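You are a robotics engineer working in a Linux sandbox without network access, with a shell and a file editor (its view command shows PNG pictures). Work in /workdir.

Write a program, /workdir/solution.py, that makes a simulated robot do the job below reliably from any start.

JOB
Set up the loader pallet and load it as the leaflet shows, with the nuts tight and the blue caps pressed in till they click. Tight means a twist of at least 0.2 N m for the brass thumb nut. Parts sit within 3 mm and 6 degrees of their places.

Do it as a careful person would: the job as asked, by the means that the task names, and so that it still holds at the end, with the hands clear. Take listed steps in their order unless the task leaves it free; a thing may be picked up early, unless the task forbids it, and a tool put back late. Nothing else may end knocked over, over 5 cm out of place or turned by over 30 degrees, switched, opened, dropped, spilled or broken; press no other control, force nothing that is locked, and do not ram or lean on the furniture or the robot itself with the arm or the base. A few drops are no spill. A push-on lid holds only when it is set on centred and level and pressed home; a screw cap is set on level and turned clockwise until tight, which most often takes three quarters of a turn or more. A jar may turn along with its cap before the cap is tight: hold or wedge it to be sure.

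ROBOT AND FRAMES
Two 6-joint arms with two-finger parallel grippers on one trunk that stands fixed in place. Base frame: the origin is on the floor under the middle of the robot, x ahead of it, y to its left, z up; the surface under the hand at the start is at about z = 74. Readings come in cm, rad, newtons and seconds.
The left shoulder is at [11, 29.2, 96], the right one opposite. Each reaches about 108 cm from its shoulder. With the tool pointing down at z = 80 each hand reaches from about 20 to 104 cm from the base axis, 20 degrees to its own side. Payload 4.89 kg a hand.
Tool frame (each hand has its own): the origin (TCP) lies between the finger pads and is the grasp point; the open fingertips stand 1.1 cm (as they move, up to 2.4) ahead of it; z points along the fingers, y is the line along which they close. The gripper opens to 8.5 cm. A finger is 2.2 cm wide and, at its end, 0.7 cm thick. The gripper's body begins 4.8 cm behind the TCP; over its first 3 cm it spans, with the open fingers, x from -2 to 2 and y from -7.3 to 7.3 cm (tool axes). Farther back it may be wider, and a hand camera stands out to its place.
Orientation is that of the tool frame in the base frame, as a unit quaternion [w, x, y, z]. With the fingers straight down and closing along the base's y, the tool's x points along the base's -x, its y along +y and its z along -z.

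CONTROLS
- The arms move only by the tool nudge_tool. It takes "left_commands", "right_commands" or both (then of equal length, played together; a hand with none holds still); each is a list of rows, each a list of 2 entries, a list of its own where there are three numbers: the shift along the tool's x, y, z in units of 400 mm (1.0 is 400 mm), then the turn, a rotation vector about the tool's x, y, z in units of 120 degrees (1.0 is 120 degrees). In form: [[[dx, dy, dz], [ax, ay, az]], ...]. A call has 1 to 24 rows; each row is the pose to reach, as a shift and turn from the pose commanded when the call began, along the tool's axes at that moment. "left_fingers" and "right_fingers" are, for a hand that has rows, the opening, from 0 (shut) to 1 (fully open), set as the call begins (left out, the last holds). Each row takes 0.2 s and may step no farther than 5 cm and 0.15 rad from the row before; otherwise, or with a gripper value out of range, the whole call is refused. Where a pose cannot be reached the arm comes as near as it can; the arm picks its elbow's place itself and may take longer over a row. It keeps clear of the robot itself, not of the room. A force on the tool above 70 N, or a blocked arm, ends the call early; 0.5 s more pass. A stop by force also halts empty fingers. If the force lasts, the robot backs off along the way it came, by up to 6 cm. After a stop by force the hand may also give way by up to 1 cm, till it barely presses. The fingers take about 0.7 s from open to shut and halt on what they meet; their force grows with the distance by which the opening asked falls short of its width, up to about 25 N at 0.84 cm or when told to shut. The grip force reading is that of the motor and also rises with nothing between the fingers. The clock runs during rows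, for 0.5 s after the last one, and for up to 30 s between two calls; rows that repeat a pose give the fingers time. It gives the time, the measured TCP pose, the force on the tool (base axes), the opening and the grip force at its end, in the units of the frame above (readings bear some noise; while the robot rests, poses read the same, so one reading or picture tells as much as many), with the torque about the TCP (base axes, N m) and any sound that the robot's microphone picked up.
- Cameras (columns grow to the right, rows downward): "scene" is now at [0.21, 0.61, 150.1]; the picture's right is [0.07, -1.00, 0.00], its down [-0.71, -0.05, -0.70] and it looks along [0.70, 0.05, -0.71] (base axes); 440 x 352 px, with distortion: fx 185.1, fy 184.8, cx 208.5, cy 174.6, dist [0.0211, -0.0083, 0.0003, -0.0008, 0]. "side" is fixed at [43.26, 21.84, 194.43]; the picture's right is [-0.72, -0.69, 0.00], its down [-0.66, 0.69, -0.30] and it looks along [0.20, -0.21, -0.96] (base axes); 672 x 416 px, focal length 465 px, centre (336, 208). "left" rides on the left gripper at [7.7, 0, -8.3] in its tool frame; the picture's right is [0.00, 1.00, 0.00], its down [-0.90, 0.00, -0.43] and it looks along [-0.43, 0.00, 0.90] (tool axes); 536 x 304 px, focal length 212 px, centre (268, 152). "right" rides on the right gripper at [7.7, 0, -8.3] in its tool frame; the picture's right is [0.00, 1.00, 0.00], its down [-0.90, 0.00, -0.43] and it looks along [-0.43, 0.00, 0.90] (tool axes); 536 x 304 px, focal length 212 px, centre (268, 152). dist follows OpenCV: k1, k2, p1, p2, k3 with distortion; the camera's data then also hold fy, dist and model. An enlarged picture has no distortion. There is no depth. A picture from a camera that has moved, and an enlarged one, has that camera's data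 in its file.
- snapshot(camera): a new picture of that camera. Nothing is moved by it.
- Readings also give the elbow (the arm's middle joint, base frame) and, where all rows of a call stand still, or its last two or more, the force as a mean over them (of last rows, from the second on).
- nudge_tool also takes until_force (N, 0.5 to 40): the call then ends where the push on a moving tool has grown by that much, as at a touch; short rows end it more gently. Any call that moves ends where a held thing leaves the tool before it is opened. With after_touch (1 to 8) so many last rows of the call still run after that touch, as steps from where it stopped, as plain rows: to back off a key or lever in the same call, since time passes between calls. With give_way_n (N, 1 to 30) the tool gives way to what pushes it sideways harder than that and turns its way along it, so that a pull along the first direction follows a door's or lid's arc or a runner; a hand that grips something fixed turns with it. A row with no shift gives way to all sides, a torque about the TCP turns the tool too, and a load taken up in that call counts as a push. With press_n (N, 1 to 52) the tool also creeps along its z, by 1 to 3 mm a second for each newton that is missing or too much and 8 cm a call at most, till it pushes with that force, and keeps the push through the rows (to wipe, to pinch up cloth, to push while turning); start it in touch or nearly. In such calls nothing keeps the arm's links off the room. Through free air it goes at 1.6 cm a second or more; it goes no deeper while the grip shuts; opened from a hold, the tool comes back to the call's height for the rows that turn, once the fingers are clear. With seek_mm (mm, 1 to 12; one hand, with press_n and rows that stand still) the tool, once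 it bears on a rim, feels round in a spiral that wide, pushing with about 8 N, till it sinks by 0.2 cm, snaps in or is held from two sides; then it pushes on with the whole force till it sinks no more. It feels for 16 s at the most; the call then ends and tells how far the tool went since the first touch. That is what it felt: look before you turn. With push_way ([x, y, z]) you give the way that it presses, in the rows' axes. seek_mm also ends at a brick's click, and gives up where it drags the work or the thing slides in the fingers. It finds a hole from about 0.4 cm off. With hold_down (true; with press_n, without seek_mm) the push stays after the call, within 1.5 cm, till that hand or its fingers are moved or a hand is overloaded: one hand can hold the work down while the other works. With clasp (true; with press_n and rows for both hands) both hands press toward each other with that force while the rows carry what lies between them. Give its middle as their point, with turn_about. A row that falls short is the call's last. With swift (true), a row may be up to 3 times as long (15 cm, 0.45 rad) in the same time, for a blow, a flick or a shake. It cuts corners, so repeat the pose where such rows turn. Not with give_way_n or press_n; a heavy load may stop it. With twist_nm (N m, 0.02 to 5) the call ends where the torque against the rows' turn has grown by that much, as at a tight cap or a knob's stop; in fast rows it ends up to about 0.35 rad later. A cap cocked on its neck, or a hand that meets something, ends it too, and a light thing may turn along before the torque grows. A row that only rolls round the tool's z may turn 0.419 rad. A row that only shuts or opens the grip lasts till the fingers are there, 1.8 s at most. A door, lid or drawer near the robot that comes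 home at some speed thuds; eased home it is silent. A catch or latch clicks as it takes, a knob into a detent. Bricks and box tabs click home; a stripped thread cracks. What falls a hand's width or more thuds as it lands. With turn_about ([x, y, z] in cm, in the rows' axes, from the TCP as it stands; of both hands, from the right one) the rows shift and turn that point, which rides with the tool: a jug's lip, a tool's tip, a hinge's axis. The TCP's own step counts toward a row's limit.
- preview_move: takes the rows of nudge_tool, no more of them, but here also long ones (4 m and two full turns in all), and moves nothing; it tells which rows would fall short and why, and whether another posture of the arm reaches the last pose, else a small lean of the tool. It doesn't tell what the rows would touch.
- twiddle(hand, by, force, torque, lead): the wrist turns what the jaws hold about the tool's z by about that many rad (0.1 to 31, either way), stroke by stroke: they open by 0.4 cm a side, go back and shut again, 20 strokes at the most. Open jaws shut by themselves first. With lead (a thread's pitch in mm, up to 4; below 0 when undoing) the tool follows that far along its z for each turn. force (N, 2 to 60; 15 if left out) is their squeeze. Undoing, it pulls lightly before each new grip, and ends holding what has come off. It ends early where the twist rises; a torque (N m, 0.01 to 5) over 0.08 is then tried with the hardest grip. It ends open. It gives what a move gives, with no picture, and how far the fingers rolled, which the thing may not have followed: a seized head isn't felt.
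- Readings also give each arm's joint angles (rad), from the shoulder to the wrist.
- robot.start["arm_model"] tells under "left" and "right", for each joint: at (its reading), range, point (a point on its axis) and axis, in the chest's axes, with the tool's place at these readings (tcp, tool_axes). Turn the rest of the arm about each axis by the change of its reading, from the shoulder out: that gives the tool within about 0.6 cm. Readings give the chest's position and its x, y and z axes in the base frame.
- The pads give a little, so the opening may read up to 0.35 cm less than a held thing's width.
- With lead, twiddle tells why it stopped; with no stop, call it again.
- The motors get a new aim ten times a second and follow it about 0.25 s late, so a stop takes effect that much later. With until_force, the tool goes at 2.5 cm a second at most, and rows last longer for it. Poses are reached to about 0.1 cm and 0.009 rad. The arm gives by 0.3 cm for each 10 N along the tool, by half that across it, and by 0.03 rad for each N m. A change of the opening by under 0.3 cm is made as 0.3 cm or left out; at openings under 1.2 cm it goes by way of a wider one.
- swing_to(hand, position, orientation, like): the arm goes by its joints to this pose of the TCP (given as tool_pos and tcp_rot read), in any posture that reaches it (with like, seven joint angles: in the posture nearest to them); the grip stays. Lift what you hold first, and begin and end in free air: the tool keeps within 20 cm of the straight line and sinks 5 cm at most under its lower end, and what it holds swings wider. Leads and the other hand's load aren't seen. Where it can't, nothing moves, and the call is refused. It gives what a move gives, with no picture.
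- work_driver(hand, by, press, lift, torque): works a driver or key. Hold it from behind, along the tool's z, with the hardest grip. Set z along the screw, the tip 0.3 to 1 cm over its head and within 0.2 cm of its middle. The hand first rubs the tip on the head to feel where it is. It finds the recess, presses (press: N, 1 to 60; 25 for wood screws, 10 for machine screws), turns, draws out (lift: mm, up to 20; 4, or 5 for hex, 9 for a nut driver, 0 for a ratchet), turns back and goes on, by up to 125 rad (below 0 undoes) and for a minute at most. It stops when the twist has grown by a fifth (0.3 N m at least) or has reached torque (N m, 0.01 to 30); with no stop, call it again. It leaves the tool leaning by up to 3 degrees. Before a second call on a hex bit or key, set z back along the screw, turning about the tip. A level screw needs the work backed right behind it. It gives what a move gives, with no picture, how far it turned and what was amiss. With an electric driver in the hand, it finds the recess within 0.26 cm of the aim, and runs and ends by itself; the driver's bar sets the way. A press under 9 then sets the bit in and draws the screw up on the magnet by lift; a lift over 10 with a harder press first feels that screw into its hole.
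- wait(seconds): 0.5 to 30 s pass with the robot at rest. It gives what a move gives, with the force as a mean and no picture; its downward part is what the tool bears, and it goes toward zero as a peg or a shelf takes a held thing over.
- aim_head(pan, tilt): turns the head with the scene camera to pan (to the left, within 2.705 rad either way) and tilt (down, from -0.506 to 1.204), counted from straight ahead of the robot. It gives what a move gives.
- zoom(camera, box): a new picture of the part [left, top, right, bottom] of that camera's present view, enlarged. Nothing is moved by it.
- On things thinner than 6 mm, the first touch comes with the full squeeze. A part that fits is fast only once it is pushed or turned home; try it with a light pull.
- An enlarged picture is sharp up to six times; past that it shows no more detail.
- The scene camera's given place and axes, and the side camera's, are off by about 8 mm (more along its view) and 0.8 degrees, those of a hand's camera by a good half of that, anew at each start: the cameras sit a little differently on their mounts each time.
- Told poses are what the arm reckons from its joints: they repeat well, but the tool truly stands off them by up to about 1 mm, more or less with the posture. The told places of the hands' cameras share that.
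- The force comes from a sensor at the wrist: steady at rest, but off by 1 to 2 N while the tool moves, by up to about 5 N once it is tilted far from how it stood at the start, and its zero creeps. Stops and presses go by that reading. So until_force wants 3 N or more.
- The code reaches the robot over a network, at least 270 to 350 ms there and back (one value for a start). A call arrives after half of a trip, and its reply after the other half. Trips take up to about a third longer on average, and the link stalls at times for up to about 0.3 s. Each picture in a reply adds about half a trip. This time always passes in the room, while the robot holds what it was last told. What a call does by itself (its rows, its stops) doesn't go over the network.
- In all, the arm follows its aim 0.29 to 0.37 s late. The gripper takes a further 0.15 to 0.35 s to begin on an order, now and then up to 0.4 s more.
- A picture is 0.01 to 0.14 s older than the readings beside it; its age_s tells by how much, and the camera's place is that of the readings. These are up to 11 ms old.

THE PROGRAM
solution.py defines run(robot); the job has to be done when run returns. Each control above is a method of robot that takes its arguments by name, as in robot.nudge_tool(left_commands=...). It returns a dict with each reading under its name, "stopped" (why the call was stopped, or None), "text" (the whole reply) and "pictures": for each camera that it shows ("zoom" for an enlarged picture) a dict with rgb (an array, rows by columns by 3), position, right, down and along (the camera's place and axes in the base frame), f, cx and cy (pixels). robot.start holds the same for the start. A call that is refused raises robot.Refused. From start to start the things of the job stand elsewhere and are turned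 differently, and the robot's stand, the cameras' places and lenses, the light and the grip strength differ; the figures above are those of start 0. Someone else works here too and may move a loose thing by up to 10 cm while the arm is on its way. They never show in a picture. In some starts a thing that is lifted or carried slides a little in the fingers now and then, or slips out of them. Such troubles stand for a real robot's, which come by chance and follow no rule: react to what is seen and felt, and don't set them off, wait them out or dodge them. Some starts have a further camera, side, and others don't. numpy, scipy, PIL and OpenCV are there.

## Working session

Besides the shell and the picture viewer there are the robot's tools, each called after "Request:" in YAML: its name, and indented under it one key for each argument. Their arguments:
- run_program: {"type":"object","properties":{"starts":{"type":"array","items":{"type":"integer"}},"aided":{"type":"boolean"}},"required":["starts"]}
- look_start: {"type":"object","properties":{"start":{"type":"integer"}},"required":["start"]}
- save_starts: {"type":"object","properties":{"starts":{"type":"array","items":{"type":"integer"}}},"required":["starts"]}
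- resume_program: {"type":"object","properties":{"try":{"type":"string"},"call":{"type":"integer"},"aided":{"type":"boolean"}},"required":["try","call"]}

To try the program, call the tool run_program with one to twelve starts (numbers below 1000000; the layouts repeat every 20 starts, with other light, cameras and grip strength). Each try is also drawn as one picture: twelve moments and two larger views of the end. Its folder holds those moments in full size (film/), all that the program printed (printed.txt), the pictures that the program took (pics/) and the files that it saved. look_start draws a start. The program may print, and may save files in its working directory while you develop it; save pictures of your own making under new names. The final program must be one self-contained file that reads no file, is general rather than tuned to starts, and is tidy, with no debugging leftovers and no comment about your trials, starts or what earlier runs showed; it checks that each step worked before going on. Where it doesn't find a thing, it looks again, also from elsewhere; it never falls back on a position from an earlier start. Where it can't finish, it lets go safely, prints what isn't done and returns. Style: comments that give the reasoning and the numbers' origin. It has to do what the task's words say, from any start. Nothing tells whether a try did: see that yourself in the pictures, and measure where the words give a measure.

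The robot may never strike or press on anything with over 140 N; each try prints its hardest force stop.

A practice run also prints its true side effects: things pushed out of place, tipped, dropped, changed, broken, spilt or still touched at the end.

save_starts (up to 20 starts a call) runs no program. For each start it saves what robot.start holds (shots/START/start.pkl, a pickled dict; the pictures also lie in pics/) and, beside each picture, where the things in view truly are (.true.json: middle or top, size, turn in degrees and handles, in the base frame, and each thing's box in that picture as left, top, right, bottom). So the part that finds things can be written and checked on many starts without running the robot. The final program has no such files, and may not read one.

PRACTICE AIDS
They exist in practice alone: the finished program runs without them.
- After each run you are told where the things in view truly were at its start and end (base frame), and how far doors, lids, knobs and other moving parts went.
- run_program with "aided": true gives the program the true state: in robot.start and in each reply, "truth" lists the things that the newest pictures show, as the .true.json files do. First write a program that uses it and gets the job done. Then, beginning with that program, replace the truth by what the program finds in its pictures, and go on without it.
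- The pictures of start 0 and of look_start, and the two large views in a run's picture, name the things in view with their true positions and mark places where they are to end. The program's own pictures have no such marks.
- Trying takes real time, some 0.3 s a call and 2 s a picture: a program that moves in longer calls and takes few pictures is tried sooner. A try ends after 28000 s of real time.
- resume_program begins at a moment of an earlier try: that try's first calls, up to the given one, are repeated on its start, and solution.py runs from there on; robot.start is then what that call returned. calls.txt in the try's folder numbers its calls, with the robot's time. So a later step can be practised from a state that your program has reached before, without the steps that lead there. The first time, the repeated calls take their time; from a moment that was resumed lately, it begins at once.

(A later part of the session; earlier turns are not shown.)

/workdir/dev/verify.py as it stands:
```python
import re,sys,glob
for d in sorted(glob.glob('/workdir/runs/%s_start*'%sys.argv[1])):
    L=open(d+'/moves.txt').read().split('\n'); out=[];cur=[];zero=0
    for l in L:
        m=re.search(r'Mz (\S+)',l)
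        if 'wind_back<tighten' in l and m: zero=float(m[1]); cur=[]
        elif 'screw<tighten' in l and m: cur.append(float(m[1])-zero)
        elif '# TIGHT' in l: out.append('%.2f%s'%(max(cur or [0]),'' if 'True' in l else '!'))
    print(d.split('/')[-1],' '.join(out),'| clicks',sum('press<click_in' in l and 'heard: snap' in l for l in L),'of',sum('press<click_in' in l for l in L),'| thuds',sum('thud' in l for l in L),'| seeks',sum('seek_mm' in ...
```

Request:
run_program:
  starts: [70,71,72,73,74,75,76,77,78,79]

```text
start 70: the program ran to its end; ended at 1332 s after 528 calls; force stops 0; side effects: none; picture: runs/026_start70/film.png
truly, at the start (base frame, cm): plate spacer middle [81.3, 45.0, 74.8], turned -109.0 degrees; plate spacer middle [64.2, 26.3, 74.8], turned -170.0 degrees; plate spacer middle [75.1, 33.4, 74.8], turned 170.0 degrees; plate spacer middle [68.6, 31.8, 74.8], turned -23.0 degrees; pocket plate middle [52.1, 14.2, 76.5], turned -73.0 degrees; pocket plate middle [50.7, -19.6, 76.5], turned 103.0 degrees; cast blank middle [80.8, 16.5, 77.7], turned 175.0 degrees; finished hub middle [74.9, -32.9, 77.6], turned -133.0 degrees; cast blank middle [92.1, 26.2, 77.7], turned -157.0 degrees; finished hub middle [91.3, -36.1, 77.6], turned -24.0 degrees; cast blank middle [74.7, 39.8, 77.7], turned -1.0 degrees; finished hub middle [81.1, -44.3, 77.6], turned 87.0 degrees; yellow lot marker middle [69.6, -42.5, 76.9], turned 0.0 degrees; brass thumb nut middle [48.4, 34.4, 74.8], turned -164.0 degrees; brass thumb nut middle [62.5, 33.4, 74.8], turned -30.0 degrees; brass thumb nut middle [66.0, 17.5, 74.8], turned -33.0 degrees
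truly, at the end (base frame, cm): plate spacer middle [64.6, -17.8, 75.9], turned -139.0 degrees; plate spacer middle [73.4, 9.8, 75.9], turned -155.0 degrees; plate spacer middle [73.4, -17.8, 75.9], turned 141.0 degrees; plate spacer middle [64.6, 9.8, 75.9], turned -53.0 degrees; pocket plate middle [64.6, -3.9, 77.8], turned -90.0 degrees; pocket plate middle [73.4, -4.1, 77.8], turned 90.0 degrees; cast blank middle [64.6, -4.0, 78.9], turned 157.0 degrees; finished hub middle [73.5, 3.9, 78.8], turned -103.0 degrees; cast blank middle [64.6, -11.9, 78.9], turned 173.0 degrees; finished hub middle [73.4, -12.1, 78.8], turned -9.0 degrees; cast blank middle [64.6, 4.1, 78.9], turned -30.0 degrees; finished hub middle [73.4, -4.1, 78.8], turned 117.0 degrees; yellow lot marker middle [69.0, -21.9, 78.1], turned 90.0 degrees; brass thumb nut middle [64.6, 9.8, 78.0], turned -83.0 degrees; brass thumb nut middle [73.4, -17.8, 78.0], turned 26.0 degrees; brass thumb nut middle [73.4, 9.8, 78.0], turned 84.0 degrees
1332 done

start 71: the program ran to its end; ended at 1502 s after 589 calls; force stops 0; side effects: none; picture: runs/026_start71/film.png
truly, at the start (base frame, cm): plate spacer middle [43.8, -1.1, 74.8], turned -97.0 degrees; plate spacer middle [75.4, 18.4, 74.8], turned -8.0 degrees; plate spacer middle [71.4, 20.0, 74.8], turned -34.0 degrees; plate spacer middle [63.9, 40.3, 74.8], turned -134.0 degrees; pocket plate middle [45.5, 24.9, 76.0], turned 108.0 degrees; pocket plate middle [52.8, -9.5, 76.3], turned -177.0 degrees; cast blank middle [78.9, 31.3, 77.7], turned 1.0 degrees; finished hub middle [67.5, -27.0, 77.6], turned -144.0 degrees; cast blank middle [69.7, 27.3, 77.7], turned -80.0 degrees; finished hub middle [45.7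, -39.9, 77.6], turned -56.0 degrees; cast blank middle [73.0, 45.4, 77.7], turned 135.0 degrees; finished hub middle [63.4, -38.7, 77.6], turned -82.0 degrees; yellow lot marker middle [78.6, -43.3, 76.9], turned -128.0 degrees; brass thumb nut middle [76.5, 8.3, 74.8], turned 146.0 degrees; brass thumb nut middle [49.6, 5.2, 74.8], turned -59.0 degrees; brass thumb nut middle [57.7, 46.0, 74.8], turned -154.0 degrees
truly, at the end (base frame, cm): plate spacer middle [68.4, -17.7, 75.9], turned -142.0 degrees; plate spacer middle [59.6, 9.8, 75.9], turned -23.0 degrees; plate spacer middle [59.6, -17.8, 75.9], turned -79.0 degrees; plate spacer middle [68.4, 9.8, 75.9], turned -133.0 degrees; pocket plate middle [59.6, -4.0, 77.8], turned 90.0 degrees; pocket plate middle [68.4, -4.0, 77.8], turned 90.0 degrees; cast blank middle [59.6, -11.9, 78.9], turned -29.0 degrees; finished hub middle [68.5, -12.0, 78.8], turned -124.0 degrees; cast blank middle [59.7, -4.0, 78.9], turned -110.0 degrees; finished hub middle [68.4, 4.0, 78.8], turned -14.0 degrees; cast blank middle [59.7, 4.0, 78.9], turned 90.0 degrees; finished hub middle [68.4, -4.0, 78.8], turned -48.0 degrees; yellow lot marker middle [64.0, -21.9, 78.1], turned -90.0 degrees; brass thumb nut middle [59.6, 9.8, 78.0], turned 139.0 degrees; brass thumb nut middle [59.6, -17.8, 78.0], turned -97.0 degrees; brass thumb nut middle [68.4, -17.8, 78.0], turned -149.0 degrees
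387 a plate has left the fingers
587 a nut has left the fingers
1432 a marker has left the fingers
1502 done

start 72: the program ran to its end; ended at 1488 s after 579 calls; force stops 0; side effects: none; picture: runs/026_start72/film.png
truly, at the start (base frame, cm): plate spacer middle [65.3, 17.9, 74.8], turned -74.0 degrees; plate spacer middle [55.5, -5.6, 74.8], turned 172.0 degrees; plate spacer middle [84.9, 0.2, 74.8], turned -132.0 degrees; plate spacer middle [65.4, 34.8, 74.8], turned -94.0 degrees; pocket plate middle [56.0, 26.9, 76.0], turned -91.0 degrees; pocket plate middle [49.0, -29.4, 76.5], turned -74.0 degrees; cast blank middle [80.2, 12.9, 77.7], turned -46.0 degrees; finished hub middle [78.1, -51.6, 77.6], turned 72.0 degrees; cast blank middle [68.9, 10.5, 77.7], turned 166.0 degrees; finished hub middle [68.5, -38.9, 77.6], turned 172.0 degrees; cast blank middle [77.5, 46.3, 77.7], turned 111.0 degrees; finished hub middle [82.7, -62.8, 77.6], turned -9.0 degrees; yellow lot marker middle [85.6, -32.5, 76.9], turned 100.0 degrees; brass thumb nut middle [50.7, -7.1, 74.8], turned 167.0 degrees; brass thumb nut middle [83.7, 25.0, 74.8], turned 93.0 degrees; brass thumb nut middle [73.8, 24.7, 74.8], turned -147.0 degrees
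truly, at the end (base frame, cm): plate spacer middle [64.6, -22.8, 75.9], turned -89.0 degrees; plate spacer middle [73.4, -22.8, 75.9], turned 127.0 degrees; plate spacer middle [64.7, 4.8, 75.9], turned -162.0 degrees; plate spacer middle [73.4, 4.8, 75.9], turned -124.0 degrees; pocket plate middle [64.6, -8.9, 77.8], turned -90.0 degrees; pocket plate middle [73.5, -9.0, 77.8], turned -90.0 degrees; cast blank middle [64.5, -8.9, 78.9], turned -61.0 degrees; finished hub middle [73.5, -17.0, 78.8], turned 104.0 degrees; cast blank middle [64.6, -16.8, 78.9], turned 140.0 degrees; finished hub middle [73.5, -9.0, 78.8], turned -161.0 degrees; cast blank middle [64.6, -1.0, 78.9], turned 64.0 degrees; finished hub middle [73.6, -1.0, 78.8], turned 40.0 degrees; yellow lot marker middle [69.0, -27.0, 78.1], turned 90.0 degrees; brass thumb nut middle [73.4, -22.8, 78.0], turned 130.0 degrees; brass thumb nut middle [64.6, -22.8, 78.0], turned 145.0 degrees; brass thumb nut middle [64.6, 4.8, 78.0], turned -29.0 degrees
1488 done

start 73: the program ran to its end; ended at 1376 s after 566 calls; force stops 0; side effects: none; picture: runs/026_start73/film.png
truly, at the start (base frame, cm): plate spacer middle [79.7, 50.7, 74.8], turned -75.0 degrees; plate spacer middle [52.8, 40.7, 74.8], turned -146.0 degrees; plate spacer middle [89.9, 23.0, 74.8], turned 55.0 degrees; plate spacer middle [93.3, 34.7, 74.8], turned -29.0 degrees; pocket plate middle [50.9, 19.5, 76.5], turned -93.0 degrees; pocket plate middle [51.3, -14.5, 76.5], turned 74.0 degrees; cast blank middle [75.6, 20.5, 77.7], turned -148.0 degrees; finished hub middle [81.7, -24.5, 77.6], turned -79.0 degrees; cast blank middle [78.1, 32.1, 77.7], turned -166.0 degrees; finished hub middle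 [68.2, -28.8, 77.6], turned -91.0 degrees; cast blank middle [64.3, 49.7, 77.7], turned -29.0 degrees; finished hub middle [71.2, -57.3, 77.6], turned 18.0 degrees; yellow lot marker middle [78.2, -34.6, 76.9], turned 72.0 degrees; brass thumb nut middle [61.8, 21.9, 74.8], turned -99.0 degrees; brass thumb nut middle [48.0, 39.5, 74.8], turned 77.0 degrees; brass thumb nut middle [69.5, 34.8, 74.8], turned 68.0 degrees
truly, at the end (base frame, cm): plate spacer middle [73.4, 14.7, 75.9], turned -165.0 degrees; plate spacer middle [64.6, -12.8, 75.9], turned 154.0 degrees; plate spacer middle [64.6, 14.8, 75.9], turned 71.0 degrees; plate spacer middle [73.3, -12.8, 75.9], turned -46.0 degrees; pocket plate middle [73.5, 1.0, 77.8], turned -90.0 degrees; pocket plate middle [64.6, 1.0, 77.8], turned 90.0 degrees; cast blank middle [64.6, -7.0, 78.9], turned -178.0 degrees; finished hub middle [73.6, -7.0, 78.8], turned -67.0 degrees; cast blank middle [64.7, 9.0, 78.9], turned 176.0 degrees; finished hub middle [73.6, 1.0, 78.8], turned -71.0 degrees; cast blank middle [64.6, 1.1, 78.9], turned -78.0 degrees; finished hub middle [73.5, 8.9, 78.8], turned 67.0 degrees; yellow lot marker middle [69.0, -16.8, 78.1], turned 90.0 degrees; brass thumb nut middle [64.6, 14.8, 78.0], turned -51.0 degrees; brass thumb nut middle [73.4, 14.8, 78.0], turned 163.0 degrees; brass thumb nut middle [64.6, -12.8, 78.0], turned 121.0 degrees
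1376 done

start 74: the program ran to its end; ended at 1366 s after 563 calls; force stops 0; side effects: none; picture: runs/026_start74/film.png
truly, at the start (base frame, cm): plate spacer middle [60.3, 41.9, 74.8], turned -177.0 degrees; plate spacer middle [49.8, 32.5, 74.8], turned 124.0 degrees; plate spacer middle [54.4, 44.9, 74.8], turned 73.0 degrees; plate spacer middle [73.5, 38.9, 74.8], turned 178.0 degrees; pocket plate middle [38.8, 19.9, 76.0], turned -93.0 degrees; pocket plate middle [38.7, -20.4, 76.5], turned -79.0 degrees; cast blank middle [61.0, 23.0, 77.7], turned -33.0 degrees; finished hub middle [66.0, -26.5, 77.6], turned -120.0 degrees; cast blank middle [60.8, 34.5, 77.7], turned -140.0 degrees; finished hub middle [84.6, -29.9, 77.6], turned -91.0 degrees; cast blank middle [61.9, 50.8, 77.7], turned 73.0 degrees; finished hub middle [62.8, -43.0, 77.6], turned 15.0 degrees; yellow lot marker middle [49.3, -35.5, 76.9], turned 102.0 degrees; brass thumb nut middle [42.3, 0.0, 74.8], turned -110.0 degrees; brass thumb nut middle [68.7, 25.8, 74.8], turned 92.0 degrees; brass thumb nut middle [72.1, 31.8, 74.8], turned 119.0 degrees
truly, at the end (base frame, cm): plate spacer middle [54.6, -12.8, 75.9], turned 107.0 degrees; plate spacer middle [63.4, 14.8, 75.9], turned 124.0 degrees; plate spacer middle [54.6, 14.8, 75.9], turned 43.0 degrees; plate spacer middle [63.4, -12.8, 75.9], turned 147.0 degrees; pocket plate middle [54.7, 1.0, 77.8], turned -90.0 degrees; pocket plate middle [63.4, 1.0, 77.8], turned -90.0 degrees; cast blank middle [54.6, 9.0, 78.9], turned -48.0 degrees; finished hub middle [63.4, 1.0, 78.8], turned -91.0 degrees; cast blank middle [54.7, -7.0, 78.9], turned 175.0 degrees; finished hub middle [63.4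, -7.1, 78.8], turned -73.0 degrees; cast blank middle [54.7, 1.0, 78.9], turned 28.0 degrees; finished hub middle [63.4, 9.0, 78.8], turned 59.0 degrees; yellow lot marker middle [59.0, -17.0, 78.1], turned 90.0 degrees; brass thumb nut middle [54.6, -12.8, 78.0], turned -144.0 degrees; brass thumb nut middle [54.6, 14.8, 78.0], turned -150.0 degrees; brass thumb nut middle [63.4, 14.8, 78.0], turned 171.0 degrees
1366 done

start 75: the program ran to its end; ended at 1505 s after 562 calls; force stops 0; side effects: none; picture: runs/026_start75/film.png
truly, at the start (base frame, cm): plate spacer middle [90.8, 41.0, 74.8], turned -96.0 degrees; plate spacer middle [89.6, 17.4, 74.8], turned 166.0 degrees; plate spacer middle [77.3, 31.1, 74.8], turned 119.0 degrees; plate spacer middle [60.9, 26.2, 74.8], turned -51.0 degrees; pocket plate middle [59.4, 7.0, 76.5], turned -100.0 degrees; pocket plate middle [57.9, -30.9, 76.5], turned -95.0 degrees; cast blank middle [78.8, 18.6, 77.7], turned 8.0 degrees; finished hub middle [90.5, -34.7, 77.6], turned -77.0 degrees; cast blank middle [95.0, 25.6, 77.7], turned -77.0 degrees; finished hub middle [80.7, -39.3, 77.6], turned -1.0 degrees; cast blank middle [85.5, 33.4, 77.7], turned -90.0 degrees; finished hub middle [96.1, -54.7, 77.6], turned 109.0 degrees; yellow lot marker middle [72.3, -34.6, 76.9], turned 51.0 degrees; brass thumb nut middle [71.6, 22.3, 74.8], turned 161.0 degrees; brass thumb nut middle [56.4, 31.1, 74.8], turned 56.0 degrees; brass thumb nut middle [86.4, 23.0, 74.8], turned -86.0 degrees
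truly, at the end (base frame, cm): plate spacer middle [83.4, -22.8, 75.9], turned -157.0 degrees; plate spacer middle [83.3, 4.9, 75.9], turned 151.0 degrees; plate spacer middle [74.6, -22.8, 75.9], turned 74.0 degrees; plate spacer middle [74.6, 4.9, 75.9], turned -96.0 degrees; pocket plate middle [74.6, -8.9, 77.8], turned -90.0 degrees; pocket plate middle [83.3, -9.0, 77.8], turned -90.0 degrees; cast blank middle [74.6, -1.0, 78.9], turned -6.0 degrees; finished hub middle [83.4, -9.0, 78.8], turned -59.0 degrees; cast blank middle [74.6, -16.9, 78.9], turned -107.0 degrees; finished hub middle [83.4, -1.0, 78.8], turned 26.0 degrees; cast blank middle [74.6, -8.9, 78.9], turned -120.0 degrees; finished hub middle [83.4, -16.9, 78.8], turned 136.0 degrees; yellow lot marker middle [79.1, -26.9, 78.1], turned 90.0 degrees; brass thumb nut middle [83.4, 4.8, 78.0], turned -149.0 degrees; brass thumb nut middle [74.6, -22.8, 78.0], turned -3.0 degrees; brass thumb nut middle [83.4, -22.8, 78.0], turned -151.0 degrees
367 there is no room to put down a spacer
1504 done

start 76: the program ran to its end; ended at 1310 s after 536 calls; force stops 0; side effects: none; picture: runs/026_start76/film.png
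truly, at the start (base frame, cm): plate spacer middle [59.2, 9.8, 74.8], turned 72.0 degrees; plate spacer middle [69.7, 30.6, 74.8], turned 162.0 degrees; plate spacer middle [46.0, -10.4, 74.8], turned 32.0 degrees; plate spacer middle [62.3, 3.9, 74.8], turned 177.0 degrees; pocket plate middle [37.8, 9.7, 76.3], turned -86.0 degrees; pocket plate middle [56.6, -19.3, 76.3], turned 174.0 degrees; cast blank middle [72.1, -2.8, 77.7], turned 91.0 degrees; finished hub middle [70.8, -39.6, 77.6], turned -101.0 degrees; cast blank middle [60.7, 40.7, 77.7], turned 40.0 degrees; finished hub middle [64.3, -50.8, 77.6], turned 7.0 degrees; cast blank middle [52.3, 9.0, 77.7], turned 177.0 degrees; yellow lot marker middle [55.0, -39.5, 76.9], turned 172.0 degrees; brass thumb nut middle [52.6, 29.5, 74.8], turned -117.0 degrees; brass thumb nut middle [49.1, 19.8, 74.8], turned 98.0 degrees; brass thumb nut middle [78.2, 12.1, 74.8], turned 170.0 degrees; brass thumb nut middle [78.2, 5.9, 74.8], turned -133.0 degrees
truly, at the end (base frame, cm): plate spacer middle [63.4, -0.2, 75.9], turned 72.0 degrees; plate spacer middle [54.6, -0.2, 75.9], turned 118.0 degrees; plate spacer middle [63.4, -27.8, 75.9], turned 2.0 degrees; plate spacer middle [54.6, -27.7, 75.9], turned 177.0 degrees; pocket plate middle [63.3, -13.9, 77.8], turned -90.0 degrees; pocket plate middle [54.6, -13.9, 77.8], turned -90.0 degrees; cast blank middle [54.6, -21.9, 78.9], turned 76.0 degrees; finished hub middle [63.4, -5.9, 78.8], turned -71.0 degrees; cast blank middle [54.6, -14.0, 78.9], turned -5.0 degrees; finished hub middle [63.4, -22.0, 78.8], turned 37.0 degrees; cast blank middle [54.7, -5.9, 78.9], turned 162.0 degrees; finished hub middle [63.4, -13.9, 78.8], turned 54.0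 degrees; yellow lot marker middle [59.0, -31.9, 78.1], turned -90.0 degrees; brass thumb nut middle [63.4, -27.8, 78.0], turned 179.0 degrees; brass thumb nut middle [54.6, -0.2, 78.0], turned 118.0 degrees; brass thumb nut middle [63.4, -0.2, 78.0], turned -152.0 degrees
1310 done

start 77: the program ran to its end; ended at 2151 s after 773 calls; force stops 0; side effects: none; picture: runs/026_start77/film.png
truly, at the start (base frame, cm): plate spacer middle [71.5, 24.2, 74.8], turned -155.0 degrees; plate spacer middle [56.5, 35.4, 74.8], turned 23.0 degrees; plate spacer middle [91.3, 10.2, 74.8], turned -97.0 degrees; plate spacer middle [87.5, 18.6, 74.8], turned -141.0 degrees; pocket plate middle [58.6, 14.7, 76.5], turned 86.0 degrees; pocket plate middle [53.0, -23.3, 76.0], turned -102.0 degrees; cast blank middle [74.7, 16.6, 77.7], turned -78.0 degrees; finished hub middle [79.3, -30.1, 77.6], turned -99.0 degrees; cast blank middle [80.0, 27.0, 77.7], turned 177.0 degrees; finished hub middle [84.1, -42.7, 77.6], turned 91.0 degrees; cast blank middle [84.3, 41.1, 77.7], turned 177.0 degrees; finished hub middle [80.9, -54.5, 77.6], turned -37.0 degrees; yellow lot marker middle [64.4, -39.5, 76.9], turned -100.0 degrees; brass thumb nut middle [72.5, 31.8, 74.8], turned 140.0 degrees; brass thumb nut middle [60.2, 45.2, 74.8], turned -51.0 degrees; brass thumb nut middle [63.0, 39.0, 74.8], turned 89.0 degrees
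truly, at the end (base frame, cm): plate spacer middle [69.6, -17.9, 75.9], turned -170.0 degrees; plate spacer middle [78.4, -17.8, 75.9], turned -21.0 degrees; plate spacer middle [69.6, 9.8, 75.9], turned -96.0 degrees; plate spacer middle [78.4, 9.8, 75.9], turned -126.0 degrees; pocket plate middle [69.6, -4.0, 77.8], turned 90.0 degrees; pocket plate middle [78.4, -4.0, 77.8], turned -90.0 degrees; cast blank middle [69.6, -12.0, 78.9], turned -93.0 degrees; finished hub middle [78.3, -12.0, 78.8], turned -89.0 degrees; cast blank middle [69.6, 3.9, 78.9], turned 158.0 degrees; finished hub middle [78.5, 4.0, 78.8], turned 124.0 degrees; cast blank middle [69.6, -4.1, 78.9], turned 147.0 degrees; finished hub middle [78.5, -4.1, 78.8], turned 5.0 degrees; yellow lot marker middle [74.0, -21.9, 78.1], turned -90.0 degrees; brass thumb nut middle [69.6, -17.8, 78.0], turned 159.0 degrees; brass thumb nut middle [78.4, 9.8, 78.0], turned -98.0 degrees; brass thumb nut middle [69.6, 9.8, 78.0], turned -169.0 degrees
1150 a hub has left the fingers
1190 the right arm was stopped: stopped in row 3 (right hand): the held thing left the tool; the commanded pose is now the measured one
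1199 a hub has left the fingers
2151 done

start 78: the program ran to its end; ended at 1364 s after 546 calls; force stops 0; side effects: none; picture: runs/026_start78/film.png
truly, at the start (base frame, cm): plate spacer middle [52.6, 49.4, 74.8], turned -73.0 degrees; plate spacer middle [73.2, 33.2, 74.8], turned -52.0 degrees; plate spacer middle [48.4, 40.7, 74.8], turned 98.0 degrees; plate spacer middle [56.0, 24.5, 74.8], turned 132.0 degrees; pocket plate middle [45.5, 18.8, 76.5], turned -103.0 degrees; pocket plate middle [45.1, -18.4, 76.5], turned -91.0 degrees; cast blank middle [63.8, 25.3, 77.7], turned -107.0 degrees; finished hub middle [76.5, -30.2, 77.6], turned 37.0 degrees; cast blank middle [86.3, 33.5, 77.7], turned -120.0 degrees; finished hub middle [61.4, -45.0, 77.6], turned -29.0 degrees; cast blank middle [45.2, 49.9, 77.7], turned 115.0 degrees; finished hub middle [88.2, -37.3, 77.6], turned -12.0 degrees; yellow lot marker middle [58.3, -32.9, 76.9], turned -9.0 degrees; brass thumb nut middle [59.6, 33.8, 74.8], turned 71.0 degrees; brass thumb nut middle [57.7, 39.2, 74.8], turned -155.0 degrees; brass thumb nut middle [76.3, 46.7, 74.8], turned 107.0 degrees
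truly, at the end (base frame, cm): plate spacer middle [68.4, -12.8, 75.9], turned -103.0 degrees; plate spacer middle [59.6, 14.8, 75.9], turned -67.0 degrees; plate spacer middle [59.6, -12.8, 75.9], turned 53.0 degrees; plate spacer middle [68.4, 14.8, 75.9], turned 147.0 degrees; pocket plate middle [59.5, 1.0, 77.8], turned -90.0 degrees; pocket plate middle [68.4, 1.0, 77.8], turned -90.0 degrees; cast blank middle [59.5, 9.0, 78.9], turned -122.0 degrees; finished hub middle [68.4, -7.1, 78.8], turned 55.0 degrees; cast blank middle [59.6, -7.0, 78.9], turned -149.0 degrees; finished hub middle [68.3, 1.0, 78.8], turned 12.0 degrees; cast blank middle [59.6, 1.0, 78.9], turned 57.0 degrees; finished hub middle [68.5, 9.0, 78.8], turned 30.0 degrees; yellow lot marker middle [64.0, -16.9, 78.1], turned 90.0 degrees; brass thumb nut middle [68.4, -12.8, 78.0], turned 152.0 degrees; brass thumb nut middle [68.4, 14.8, 78.0], turned -91.0 degrees; brass thumb nut middle [59.6, -12.8, 78.0], turned 123.0 degrees
1364 done

start 79: the program ran to its end; ended at 1433 s after 547 calls; force stops 0; side effects: none; picture: runs/026_start79/film.png
truly, at the start (base frame, cm): plate spacer middle [49.1, 38.2, 74.8], turned -111.0 degrees; plate spacer middle [77.1, -10.8, 74.8], turned -104.0 degrees; plate spacer middle [63.6, 34.9, 74.8], turned -77.0 degrees; plate spacer middle [61.5, 49.8, 74.8], turned 84.0 degrees; pocket plate middle [45.7, 14.5, 76.5], turned -106.0 degrees; pocket plate middle [45.9, -19.3, 76.5], turned -90.0 degrees; cast blank middle [72.2, 18.8, 77.7], turned 88.0 degrees; finished hub middle [55.8, -27.6, 77.6], turned 79.0 degrees; cast blank middle [84.5, 29.6, 77.7], turned -50.0 degrees; finished hub middle [65.1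, -30.0, 77.6], turned -90.0 degrees; cast blank middle [69.1, 43.5, 77.7], turned 34.0 degrees; finished hub middle [62.1, -44.4, 77.6], turned -109.0 degrees; yellow lot marker middle [87.0, -37.8, 76.9], turned -51.0 degrees; brass thumb nut middle [65.2, 16.4, 74.8], turned 58.0 degrees; brass thumb nut middle [80.2, 2.9, 74.8], turned 12.0 degrees; brass thumb nut middle [64.2, 25.7, 74.8], turned -85.0 degrees
truly, at the end (base frame, cm): plate spacer middle [59.6, 9.8, 75.9], turned -171.0 degrees; plate spacer middle [68.4, -17.8, 75.9], turned -133.0 degrees; plate spacer middle [59.6, -17.8, 75.9], turned -138.0 degrees; plate spacer middle [68.4, 9.8, 75.9], turned 35.0 degrees; pocket plate middle [59.6, -3.9, 77.8], turned -90.0 degrees; pocket plate middle [68.4, -4.1, 77.8], turned -90.0 degrees; cast blank middle [59.5, -3.9, 78.9], turned 70.0 degrees; finished hub middle [68.4, 3.9, 78.8], turned 109.0 degrees; cast blank middle [59.6, -11.9, 78.9], turned -80.0 degrees; finished hub middle [68.4, -12.1, 78.8], turned -76.0 degrees; cast blank middle [59.6, 4.1, 78.9], turned 4.0 degrees; finished hub middle [68.4, -4.1, 78.8], turned -79.0 degrees; yellow lot marker middle [64.0, -21.9, 78.1], turned -90.0 degrees; brass thumb nut middle [59.6, -17.8, 78.0], turned 25.0 degrees; brass thumb nut middle [68.4, -17.8, 78.0], turned -20.0 degrees; brass thumb nut middle [68.4, 9.8, 78.0], turned -39.0 degrees
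1336 a blank has left the fingers
1433 done
```

```bash
cd /workdir; python3 dev/verify.py 026; awk '$1+0>1135 || f {f=1; print}' runs/026_start77/moves.txt | grep -e '#' -e 'left the' -e 'grip<' -e 'rise<' -e 'insert' | grep -v STRAY | cut -c1-215 | head -110
```

```text
026_start70 0.33 0.31 0.32 0.35 | clicks 3 of 3 | thuds 0 | seeks 4
026_start71 0.31 0.34 0.31 0.33 | clicks 3 of 3 | thuds 0 | seeks 4
026_start72 0.28 0.27 0.28 0.27 | clicks 3 of 3 | thuds 0 | seeks 4
026_start73 0.30 0.30 0.28 0.29 | clicks 3 of 3 | thuds 0 | seeks 5
026_start74 0.28 0.27 0.27 0.25 | clicks 3 of 3 | thuds 0 | seeks 4
026_start75 0.36 0.33 0.32 0.34 | clicks 3 of 3 | thuds 0 | seeks 5
026_start76 0.32 0.31 0.32 0.32 | clicks 3 of 3 | thuds 0 | seeks 4
026_start77 0.25 0.30 0.30 0.30 | clicks 3 of 3 | thuds 0 | seeks 5
026_start78 0.31 0.29 0.27 0.32 | clicks 3 of 3 | thuds 0 | seeks 5
026_start79 0.32 0.33 0.32 0.32 | clicks 3 of 3 | thuds 0 | seeks 4
1146.0 r grip<pick<step rows 2 op 0  -> [84.01, -42.59, 80.87] err [-0.02, 0.06, 0.03] roll -1.75 lean 0 F [0.6, -0.9, 0.3] Mz 0.04 w 3.20  
1147.6 r follow<rise<pick rows 3 op None  -> [83.97, -42.59, 83.78] err [-0.06, 0.06, -0.06] roll -1.75 lean 0 F [0.3, -0.6, -7.4] Mz -0.01 w 3.20  
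   # STEP hub view 75 cpu 160
1149.7 r follow<travel<hover rows 15 op None  -> [83.48, -38.25, 90.96] err [5.08, -42.37, 0.02] roll -1.75 lean 0 F [0.3, 0.3, -0.1] Mz 0.01 w 0.00 stopped in row 6 (right hand): the held thing left the tool; the c
   # PRINT a hub has left the fingers
   # STEP hub view 75 cpu 160
   # IDENT 077_close_look hub at [ 91.   -44.94  76.64] -> [ 87.88 -43.8   75.94] tilt 69 dir -17 score 0.59 cpu 8
   # STEP hub view 79 cpu 172
   # PICK hub right cost 0.84 [ 87.88 -43.8   76.15] tilt 69 dir -17 lean 14 width 6.6 bbbccchm
1187.4 r grip<pick<step rows 2 op 0  -> [90.66, -44.65, 77.94] err [-0.02, -0.0, 0.04] roll -0.10 lean 14 F [0.1, -0.3, -0.5] Mz -0.03 w 6.52  
1189.6 r follow<rise<pick rows 3 op None  -> [90.66, -44.66, 80.99] err [-0.02, -0.01, 0.09] roll -0.10 lean 14 F [-0.1, -0.1, -0.5] Mz -0.03 w 0.20 stopped in row 3 (right hand): the held thing left the tool; the c
   # PRINT the right arm was stopped: stopped in row 3 (right hand): the held thing left the tool; the commanded pose is now the measured one
   # STEP hub view 80 cpu 177
   # REST hub ('[54.71 -3.99 74.39] tilt 10 dir 115', 'lean 49 cost 0.10') cpu 4
   # PRINT a hub has left the fingers
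   # STEP hub view 80 cpu 181
   # IDENT 084_close_look hub at [ 45.19 -11.13  76.64] -> [ 46.89 -11.82  81.47] tilt 114 dir -173 score -0.03 cpu 7
   # IDENT 086_close_look hub at [45.36 13.7  76.64] -> [49.27 16.08 77.32] tilt 103 dir -175 score -0.04 cpu 8
   # IDENT 092_close_look hub at [43.95 -9.35 76.64] -> [41.17 -8.88 76.28] tilt 68 dir 0 score -0.00 cpu 8
   # STEP hub view 96 cpu 224
   # IDENT 096_close_look hub at [79.    8.06 80.17] -> [82.84  9.16 72.01] tilt 34 dir 176 score 0.29 cpu 17
   # IDENT 098_close_look hub at [69.    8.03 80.17] -> [66.35  0.25 77.12] tilt 86 dir 45 score 0.25 cpu 13
   # IDENT 100_close_look hub at [79.04 -3.94 80.17] -> [77.56  4.05 80.01] tilt 120 dir -38 score 0.17 cpu 16
   # IDENT 102_close_look hub at [69.04 -3.97 80.17] -> [67.87 -1.46 85.9 ] tilt 170 dir 177 score 0.22 cpu 13
   # IDENT 104_close_look hub at [ 79.07 -15.94  80.17] -> [ 73.89 -21.07  71.89] tilt 11 dir -75 score 0.42 cpu 17
   # IDENT 106_close_look hub at [ 69.07 -15.97  80.17] -> [ 74.24 -19.9   68.84] tilt 15 dir -100 score 0.39 cpu 16
   # STEP hub view 128 cpu 356
   # IDENT 134_close_look hub at [44.42 -0.43 76.64] -> [40.8   1.45 76.65] tilt 76 dir 0 score -0.04 cpu 5
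   # IDENT 136_close_look hub at [50.34 25.8  76.64] -> [51.02 27.63 79.3 ] tilt 101 dir -176 score 0.02 cpu 8
   # IDENT 138_close_look hub at [51.46 -1.42 76.64] -> [50.7   2.67 78.69] tilt 138 dir -119 score 0.00 cpu 8
   # IDENT 140_close_look hub at [43.7   7.58 76.64] -> [47.83  7.42 81.47] tilt 102 dir 171 score -0.07 cpu 8
   # IDENT 150_close_look hub at [ 72.27 -27.67  76.64] -> [ 73.3  -28.72  74.64] tilt 66 dir 87 score 0.06 cpu 8
   # IDENT 152_close_look hub at [ 80.34 -27.13  76.64] -> [ 80.03 -28.48  75.73] tilt 61 dir 90 score -0.02 cpu 8
   # IDENT 156_close_look hub at [ 94.91 -46.17  76.64] -> [ 91.38 -44.97  78.38] tilt 116 dir -17 score 0.70 cpu 8
   # STEP hub view 158 cpu 432
   # PICK hub right cost 3.76 [ 91.38 -44.97  78.53] tilt 116 dir -17 lean 7 width 6.6 bbbccchm
1742.5 r grip<pick<step rows 2 op 0  -> [93.97, -45.8, 77.93] err [-0.03, -0.01, -0.02] roll -0.10 lean 7 F [0.1, -0.2, -0.1] Mz 0.03 w 6.48  
1744.2 r follow<rise<pick rows 3 op None  -> [93.97, -45.79, 80.88] err [-0.03, 0.0, -0.07] roll -0.10 lean 7 F [-0.1, -0.2, -7.7] Mz -0.01 w 6.48  
   # STEP hub view 159 cpu 440
   # REST hub ('[64.39 26.89 76.09] tilt 66 dir -6', 'lean 43 cost 0.29') cpu 4
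   # HOLD 159_set_aside hub [-0.04 -0.01  0.28  0.21  0.    0.  ] [0.36 0.74]
1766.8 r grip<let_go<set_aside rows 2 op 9.28  -> [66.31, 26.77, 77.8] err [-0.05, 0.07, 0.04] roll -0.79 lean 43 F [0.0, -0.2, 0.0] Mz 0.09 w 8.50  
1768.3 r follow<rise<set_aside rows 3 op None  -> [66.26, 26.75, 80.75] err [-0.1, 0.05, -0.01] roll -0.79 lean 43 F [-0.2, -0.1, 0.0] Mz 0.06 w 8.50  
   # STEP hub view 160 cpu 446
   # IDENT 162_close_look hub at [66.71 26.91 76.64] -> [64.3  27.08 76.11] tilt 69 dir -6 score 0.56 cpu 8
   # STEP hub view 164 cpu 458
   # PICK hub left cost 0.70 [64.3  27.08 76.16] tilt 69 dir -6 lean 34 width 6.6 bbbccchm
1816.6 l grip<pick<step rows 2 op 0  -> [67.49, 26.72, 77.78] err [0.04, -0.04, -0.02] roll -0.05 lean 34 F [1.5, 0.8, 0.1] Mz 0.07 w 6.48  
1818.2 l follow<rise<pick rows 3 op None  -> [67.45, 26.72, 80.7] err [0.0, -0.04, -0.1] roll -0.05 lean 35 F [1.0, 0.6, -7.5] Mz 0.03 w 6.48  
   # STEP hub view 165 cpu 464
   # REST hub ('[94.05 27.76 74.  ] tilt 0 dir 0', 'lean 35 cost 0.02') cpu 0
   # HOLD 165_set_aside hub [-0.07  0.01  0.    0.    0.   -0.  ] [0.63 0.74]
1834.5 l grip<let_go<set_aside rows 2 op 8.28  -> [93.81, 27.39, 77.6] err [-0.03, -0.03, 0.0] roll 0.70 lean 35 F [0.2, -0.8, 0.8] Mz 0.05 w 8.32  
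1836.1 l follow<rise<set_aside rows 3 op None  -> [93.79, 27.4, 80.59] err [-0.05, -0.02, -0.01] roll 0.70 lean 35 F [0.8, -1.3, 0.7] Mz 0.08 w 8.32  
   # STEP hub view 166 cpu 466
   # PICK hub left cost 0.00 [94.05 27.76 74.  ] tilt 0 dir 0 lean 0 width 3.2 bbbccchm
1847.3 l grip<pick<step rows 2 op 0  -> [94.04, 27.6, 80.83] err [-0.06, -0.03, -0.01] roll 0.82 lean 0 F [1.0, 0.1, 0.5] Mz -0.02 w 3.20  
1849.0 l follow<rise<pick rows 3 op None  -> [94.11, 27.59, 83.72] err [0.01, -0.04, -0.12] roll 0.82 lean 0 F [0.8, 0.0, -7.6] Mz -0.01 w 3.20  
   # STEP hub view 167 cpu 468
   # HOLD 167_place hub [ 0.    0.01  0.    0.   -0.   -0.  ] [0.75 0.75]
   # SITE 167_place plate [-0.01 -0.04 -0.   -0.    0.   -0.18] 
1857.8 l feel<insert<place rows 13 op None {'until_force': 4.0} -> [78.34, 4.01, 84.51] err [-0.01, 0.03, 0.01] roll 0.85 lean 0 F [0.9, -0.2, -6.6] Mz 0.01 w 3.20  
1861.6 l feel<insert<place rows 14 op None {'until_force': 5.0} -> [78.31, 3.99, 82.05] err [-0.04, 0.01, 0.2] roll 0.85 lean 0 F [0.7, -0.3, -3.7] Mz -0.01 w 3.20  
   # INSERT hub gap 0.05 True xy [-0.03  0.01]
1863.4 l grip<let_go<place rows 2 op 5.0  -> [78.33, 4.0, 81.93] err [-0.02, 0.02, 0.08] roll 0.85 lean 0 F [0.9, 0.0, 0.2] Mz 0.01 w 5.04  
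1865.0 l follow<rise<place rows 3 op None  -> [78.3, 3.99, 84.89] err [-0.05, 0.01, 0.04] roll 0.85 lean 0 F [1.0, -0.4, -0.8] Mz -0.01 w 5.04  
   # PLACED 168_review hub [-0.02 -0.05 -0.    0.   -0.    2.99] [0.73 1.  ]
   # SITE 168_review plate [-0.04 -0.01 -0.   -0.    0.   -0.01] 
   # SHIFT hub [78.4  4.1] [-0.01  0.04] 
   # STEP cap view 169 cpu 470
   # PICK cap right cost 0.00 [ 76.77 -42.42  74.  ] tilt 0 dir 149 lean 0 width 1.4 bbbcccm
1883.9 r grip<pick<step rows 2 op 0  -> [76.75, -42.52, 78.03] err [0.01, -0.02, 0.04] roll 0.72 lean 0 F [0.4, -0.2, 0.5] Mz 0.03 w 1.40  
1885.5 r follow<rise<pick rows 3 op None  -> [76.76, -42.52, 81.06] err [0.02, -0.02, 0.07] roll 0.72 lean 0 F [0.5, -0.2, -0.9] Mz -0.01 w 1.40  
   # STEP cap view 170 cpu 472
   # HOLD 170_place cap [-0.05  0.01 -0.    0.    0.   -0.  ] [0.52 0.62]
   # SITE 170_place hub [-0.03 -0.1  -0.    0.   -0.    0.  ] 
1892.9 r feel<insert<place rows 6 op None {'until_force': 4.0} -> [78.45, -4.22, 86.94] err [0.06, -0.0, 0.04] roll 0.84 lean 0 F [0.4, -0.4, 0.1] Mz 0.03 w 1.40  
1895.7 r feel<insert<place rows 9 op None {'until_force': 5.0} -> [78.4, -4.2, 85.36] err [0.01, 0.02, 0.12] roll 0.84 lean 0 F [0.0, -0.9, 2.8] Mz 0.02 w 1.40  
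   # INSERT cap gap -0.03 True xy [0.02 0.01]
1900.8 r grip<let_go<place rows 2 op 3.2  -> [78.39, -4.14, 85.05] err [0.0, 0.0, 0.0] roll 0.84 lean 0 F [0.6, -0.2, 0.1] Mz 0.02 w 3.17  
1902.4 r follow<rise<place rows 3 op None  -> [78.41, -4.23, 86.63] err [0.02, -0.09, -1.42] roll 0.84 lean 0 F [0.2, -0.6, -0.5] Mz 0.00 w 3.17  
   # PLACED 171_review hub [ 0.03 -0.17  0.    0.   -0.    2.06] [0.62 1.  ]
   # SITE 171_review plate [-0.05 -0.17 -0.   -0.    0.   -0.27] 
   # SHIFT cap [78.4 -3.9] [-0.08  0.01] 
   # STEP cap view 172 cpu 474
   # PICK cap right cost 0.00 [ 64.57 -31.81  74.  ] tilt 0 dir -27 lean 0 width 1.4 bbbccm
1916.9 r grip<pick<step rows 2 op 0  -> [64.6, -31.87, 78.05] err [0.01, -0.0, 0.06] roll 0.84 lean 0 F [0.1, -0.7, 0.7] Mz 0.03 w 1.40  
1918.4 r follow<rise<pick rows 3 op None  -> [64.59, -31.87, 81.01] err [-0.0, -0.0, 0.02] roll 0.84 lean 0 F [0.4, -0.8, -0.6] Mz 0.01 w 1.40  
   # STEP cap view 173 cpu 475
   # HOLD 173_place cap [-0.05  0.01 -0.    0.    0.    0.  ] [0.62 0.65]
   # SITE 173_place hub [ 0.02 -0.14 -0.    0.   -0.    0.  ] 
1926.9 r feel<insert<place rows 6 op None {'until_force': 4.0} -> [78.21, -11.99, 86.86] err [-0.08, 0.11, -0.06] roll 0.84 lean 0 F [0.0, -0.3, 0.0] Mz 0.02 w 1.40  
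1929.8 r feel<insert<place rows 9 op None {'until_force': 5.0} -> [78.27, -11.99, 85.35] err [-0.02, 0.11, 0.09] roll 0.84 lean 0 F [-0.3, -0.5, 3.0] Mz 0.02 w 1.40  
   # INSERT cap gap -0.06 True xy [-0.02  0.12]
1934.9 r grip<let_go<place rows 2 op 3.2  -> [78.31, -12.0, 85.04] err [-0.01, 0.0, 0.0] roll 0.85 lean 0 F [0.0, -0.5, 0.3] Mz 0.02 w 3.17  
1936.6 r follow<rise<place rows 3 op None  -> [78.3, -12.02, 86.55] err [-0.02, -0.02, -1.49] roll 0.84 lean 0 F [0.5, -0.6, -0.6] Mz 0.00 w 3.17  
   # PLACED 174_review hub [-0.14 -0.07 -0.    0.   -0.    3.05] [0.64 1.  ]
   # SITE 174_review plate [-0.12 -0.17 -0.    0.    0.   -0.29] 
   # SHIFT cap [ 78.5 -11.9] [ 0.02 -0.11] 
   # STEP cap view 175 cpu 477
   # PICK cap right cost 0.00 [ 54.04 -48.34  74.  ] tilt 0 dir -114 lean 0 width 1.4 bbbcm
1951.4 r grip<pick<step rows 2 op 0  -> [54.0, -48.35, 77.98] err [0.02, -0.0, -0.01] roll 0.94 lean 0 F [0.7, -0.3, 0.1] Mz 0.02 w 1.40  
1953.1 r follow<rise<pick rows 3 op None  -> [53.99, -48.34, 80.97] err [0.01, 0.01, -0.02] roll 0.94 lean 0 F [0.4, -0.4, -0.8] Mz 0.00 w 1.40  
   # STEP cap view 176 cpu 478
   # HOLD 176_place cap [-0.    0.01 -0.    0.    0.   -0.  ] [0.63 0.65]
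   # SITE 176_place hub [ 0.02 -0.05 -0.    0.   -0.    0.  ] 
1961.6 r feel<insert<place rows 7 op None {'until_force': 4.0} -> [78.45, 3.87, 86.87] err [0.03, -0.06, 0.02] roll 0.95 lean 0 F [0.3, -0.1, 0.7] Mz 0.02 w 1.37  
1963.8 r feel<insert<place rows 9 op None {'until_force': 5.0} -> [78.44, 3.91, 86.17] err [0.02, -0.02, 0.98] roll 0.95 lean 0 F [0.5, 0.0, -0.5] Mz 0.00 w 1.37 stopped in row 7 (right hand): the force on the tool 
1966.6 r press<insert<place rows 8 op None {'press_n': 10} -> [78.44, 3.9, 85.27] err [0.0, -0.01, -0.9] roll 0.95 lean 0 F [-1.1, -1.1, 9.7] Mz 0.01 w 1.37  
   # INSERT cap gap -0.07 True xy [ 0.04 -0.03]
```

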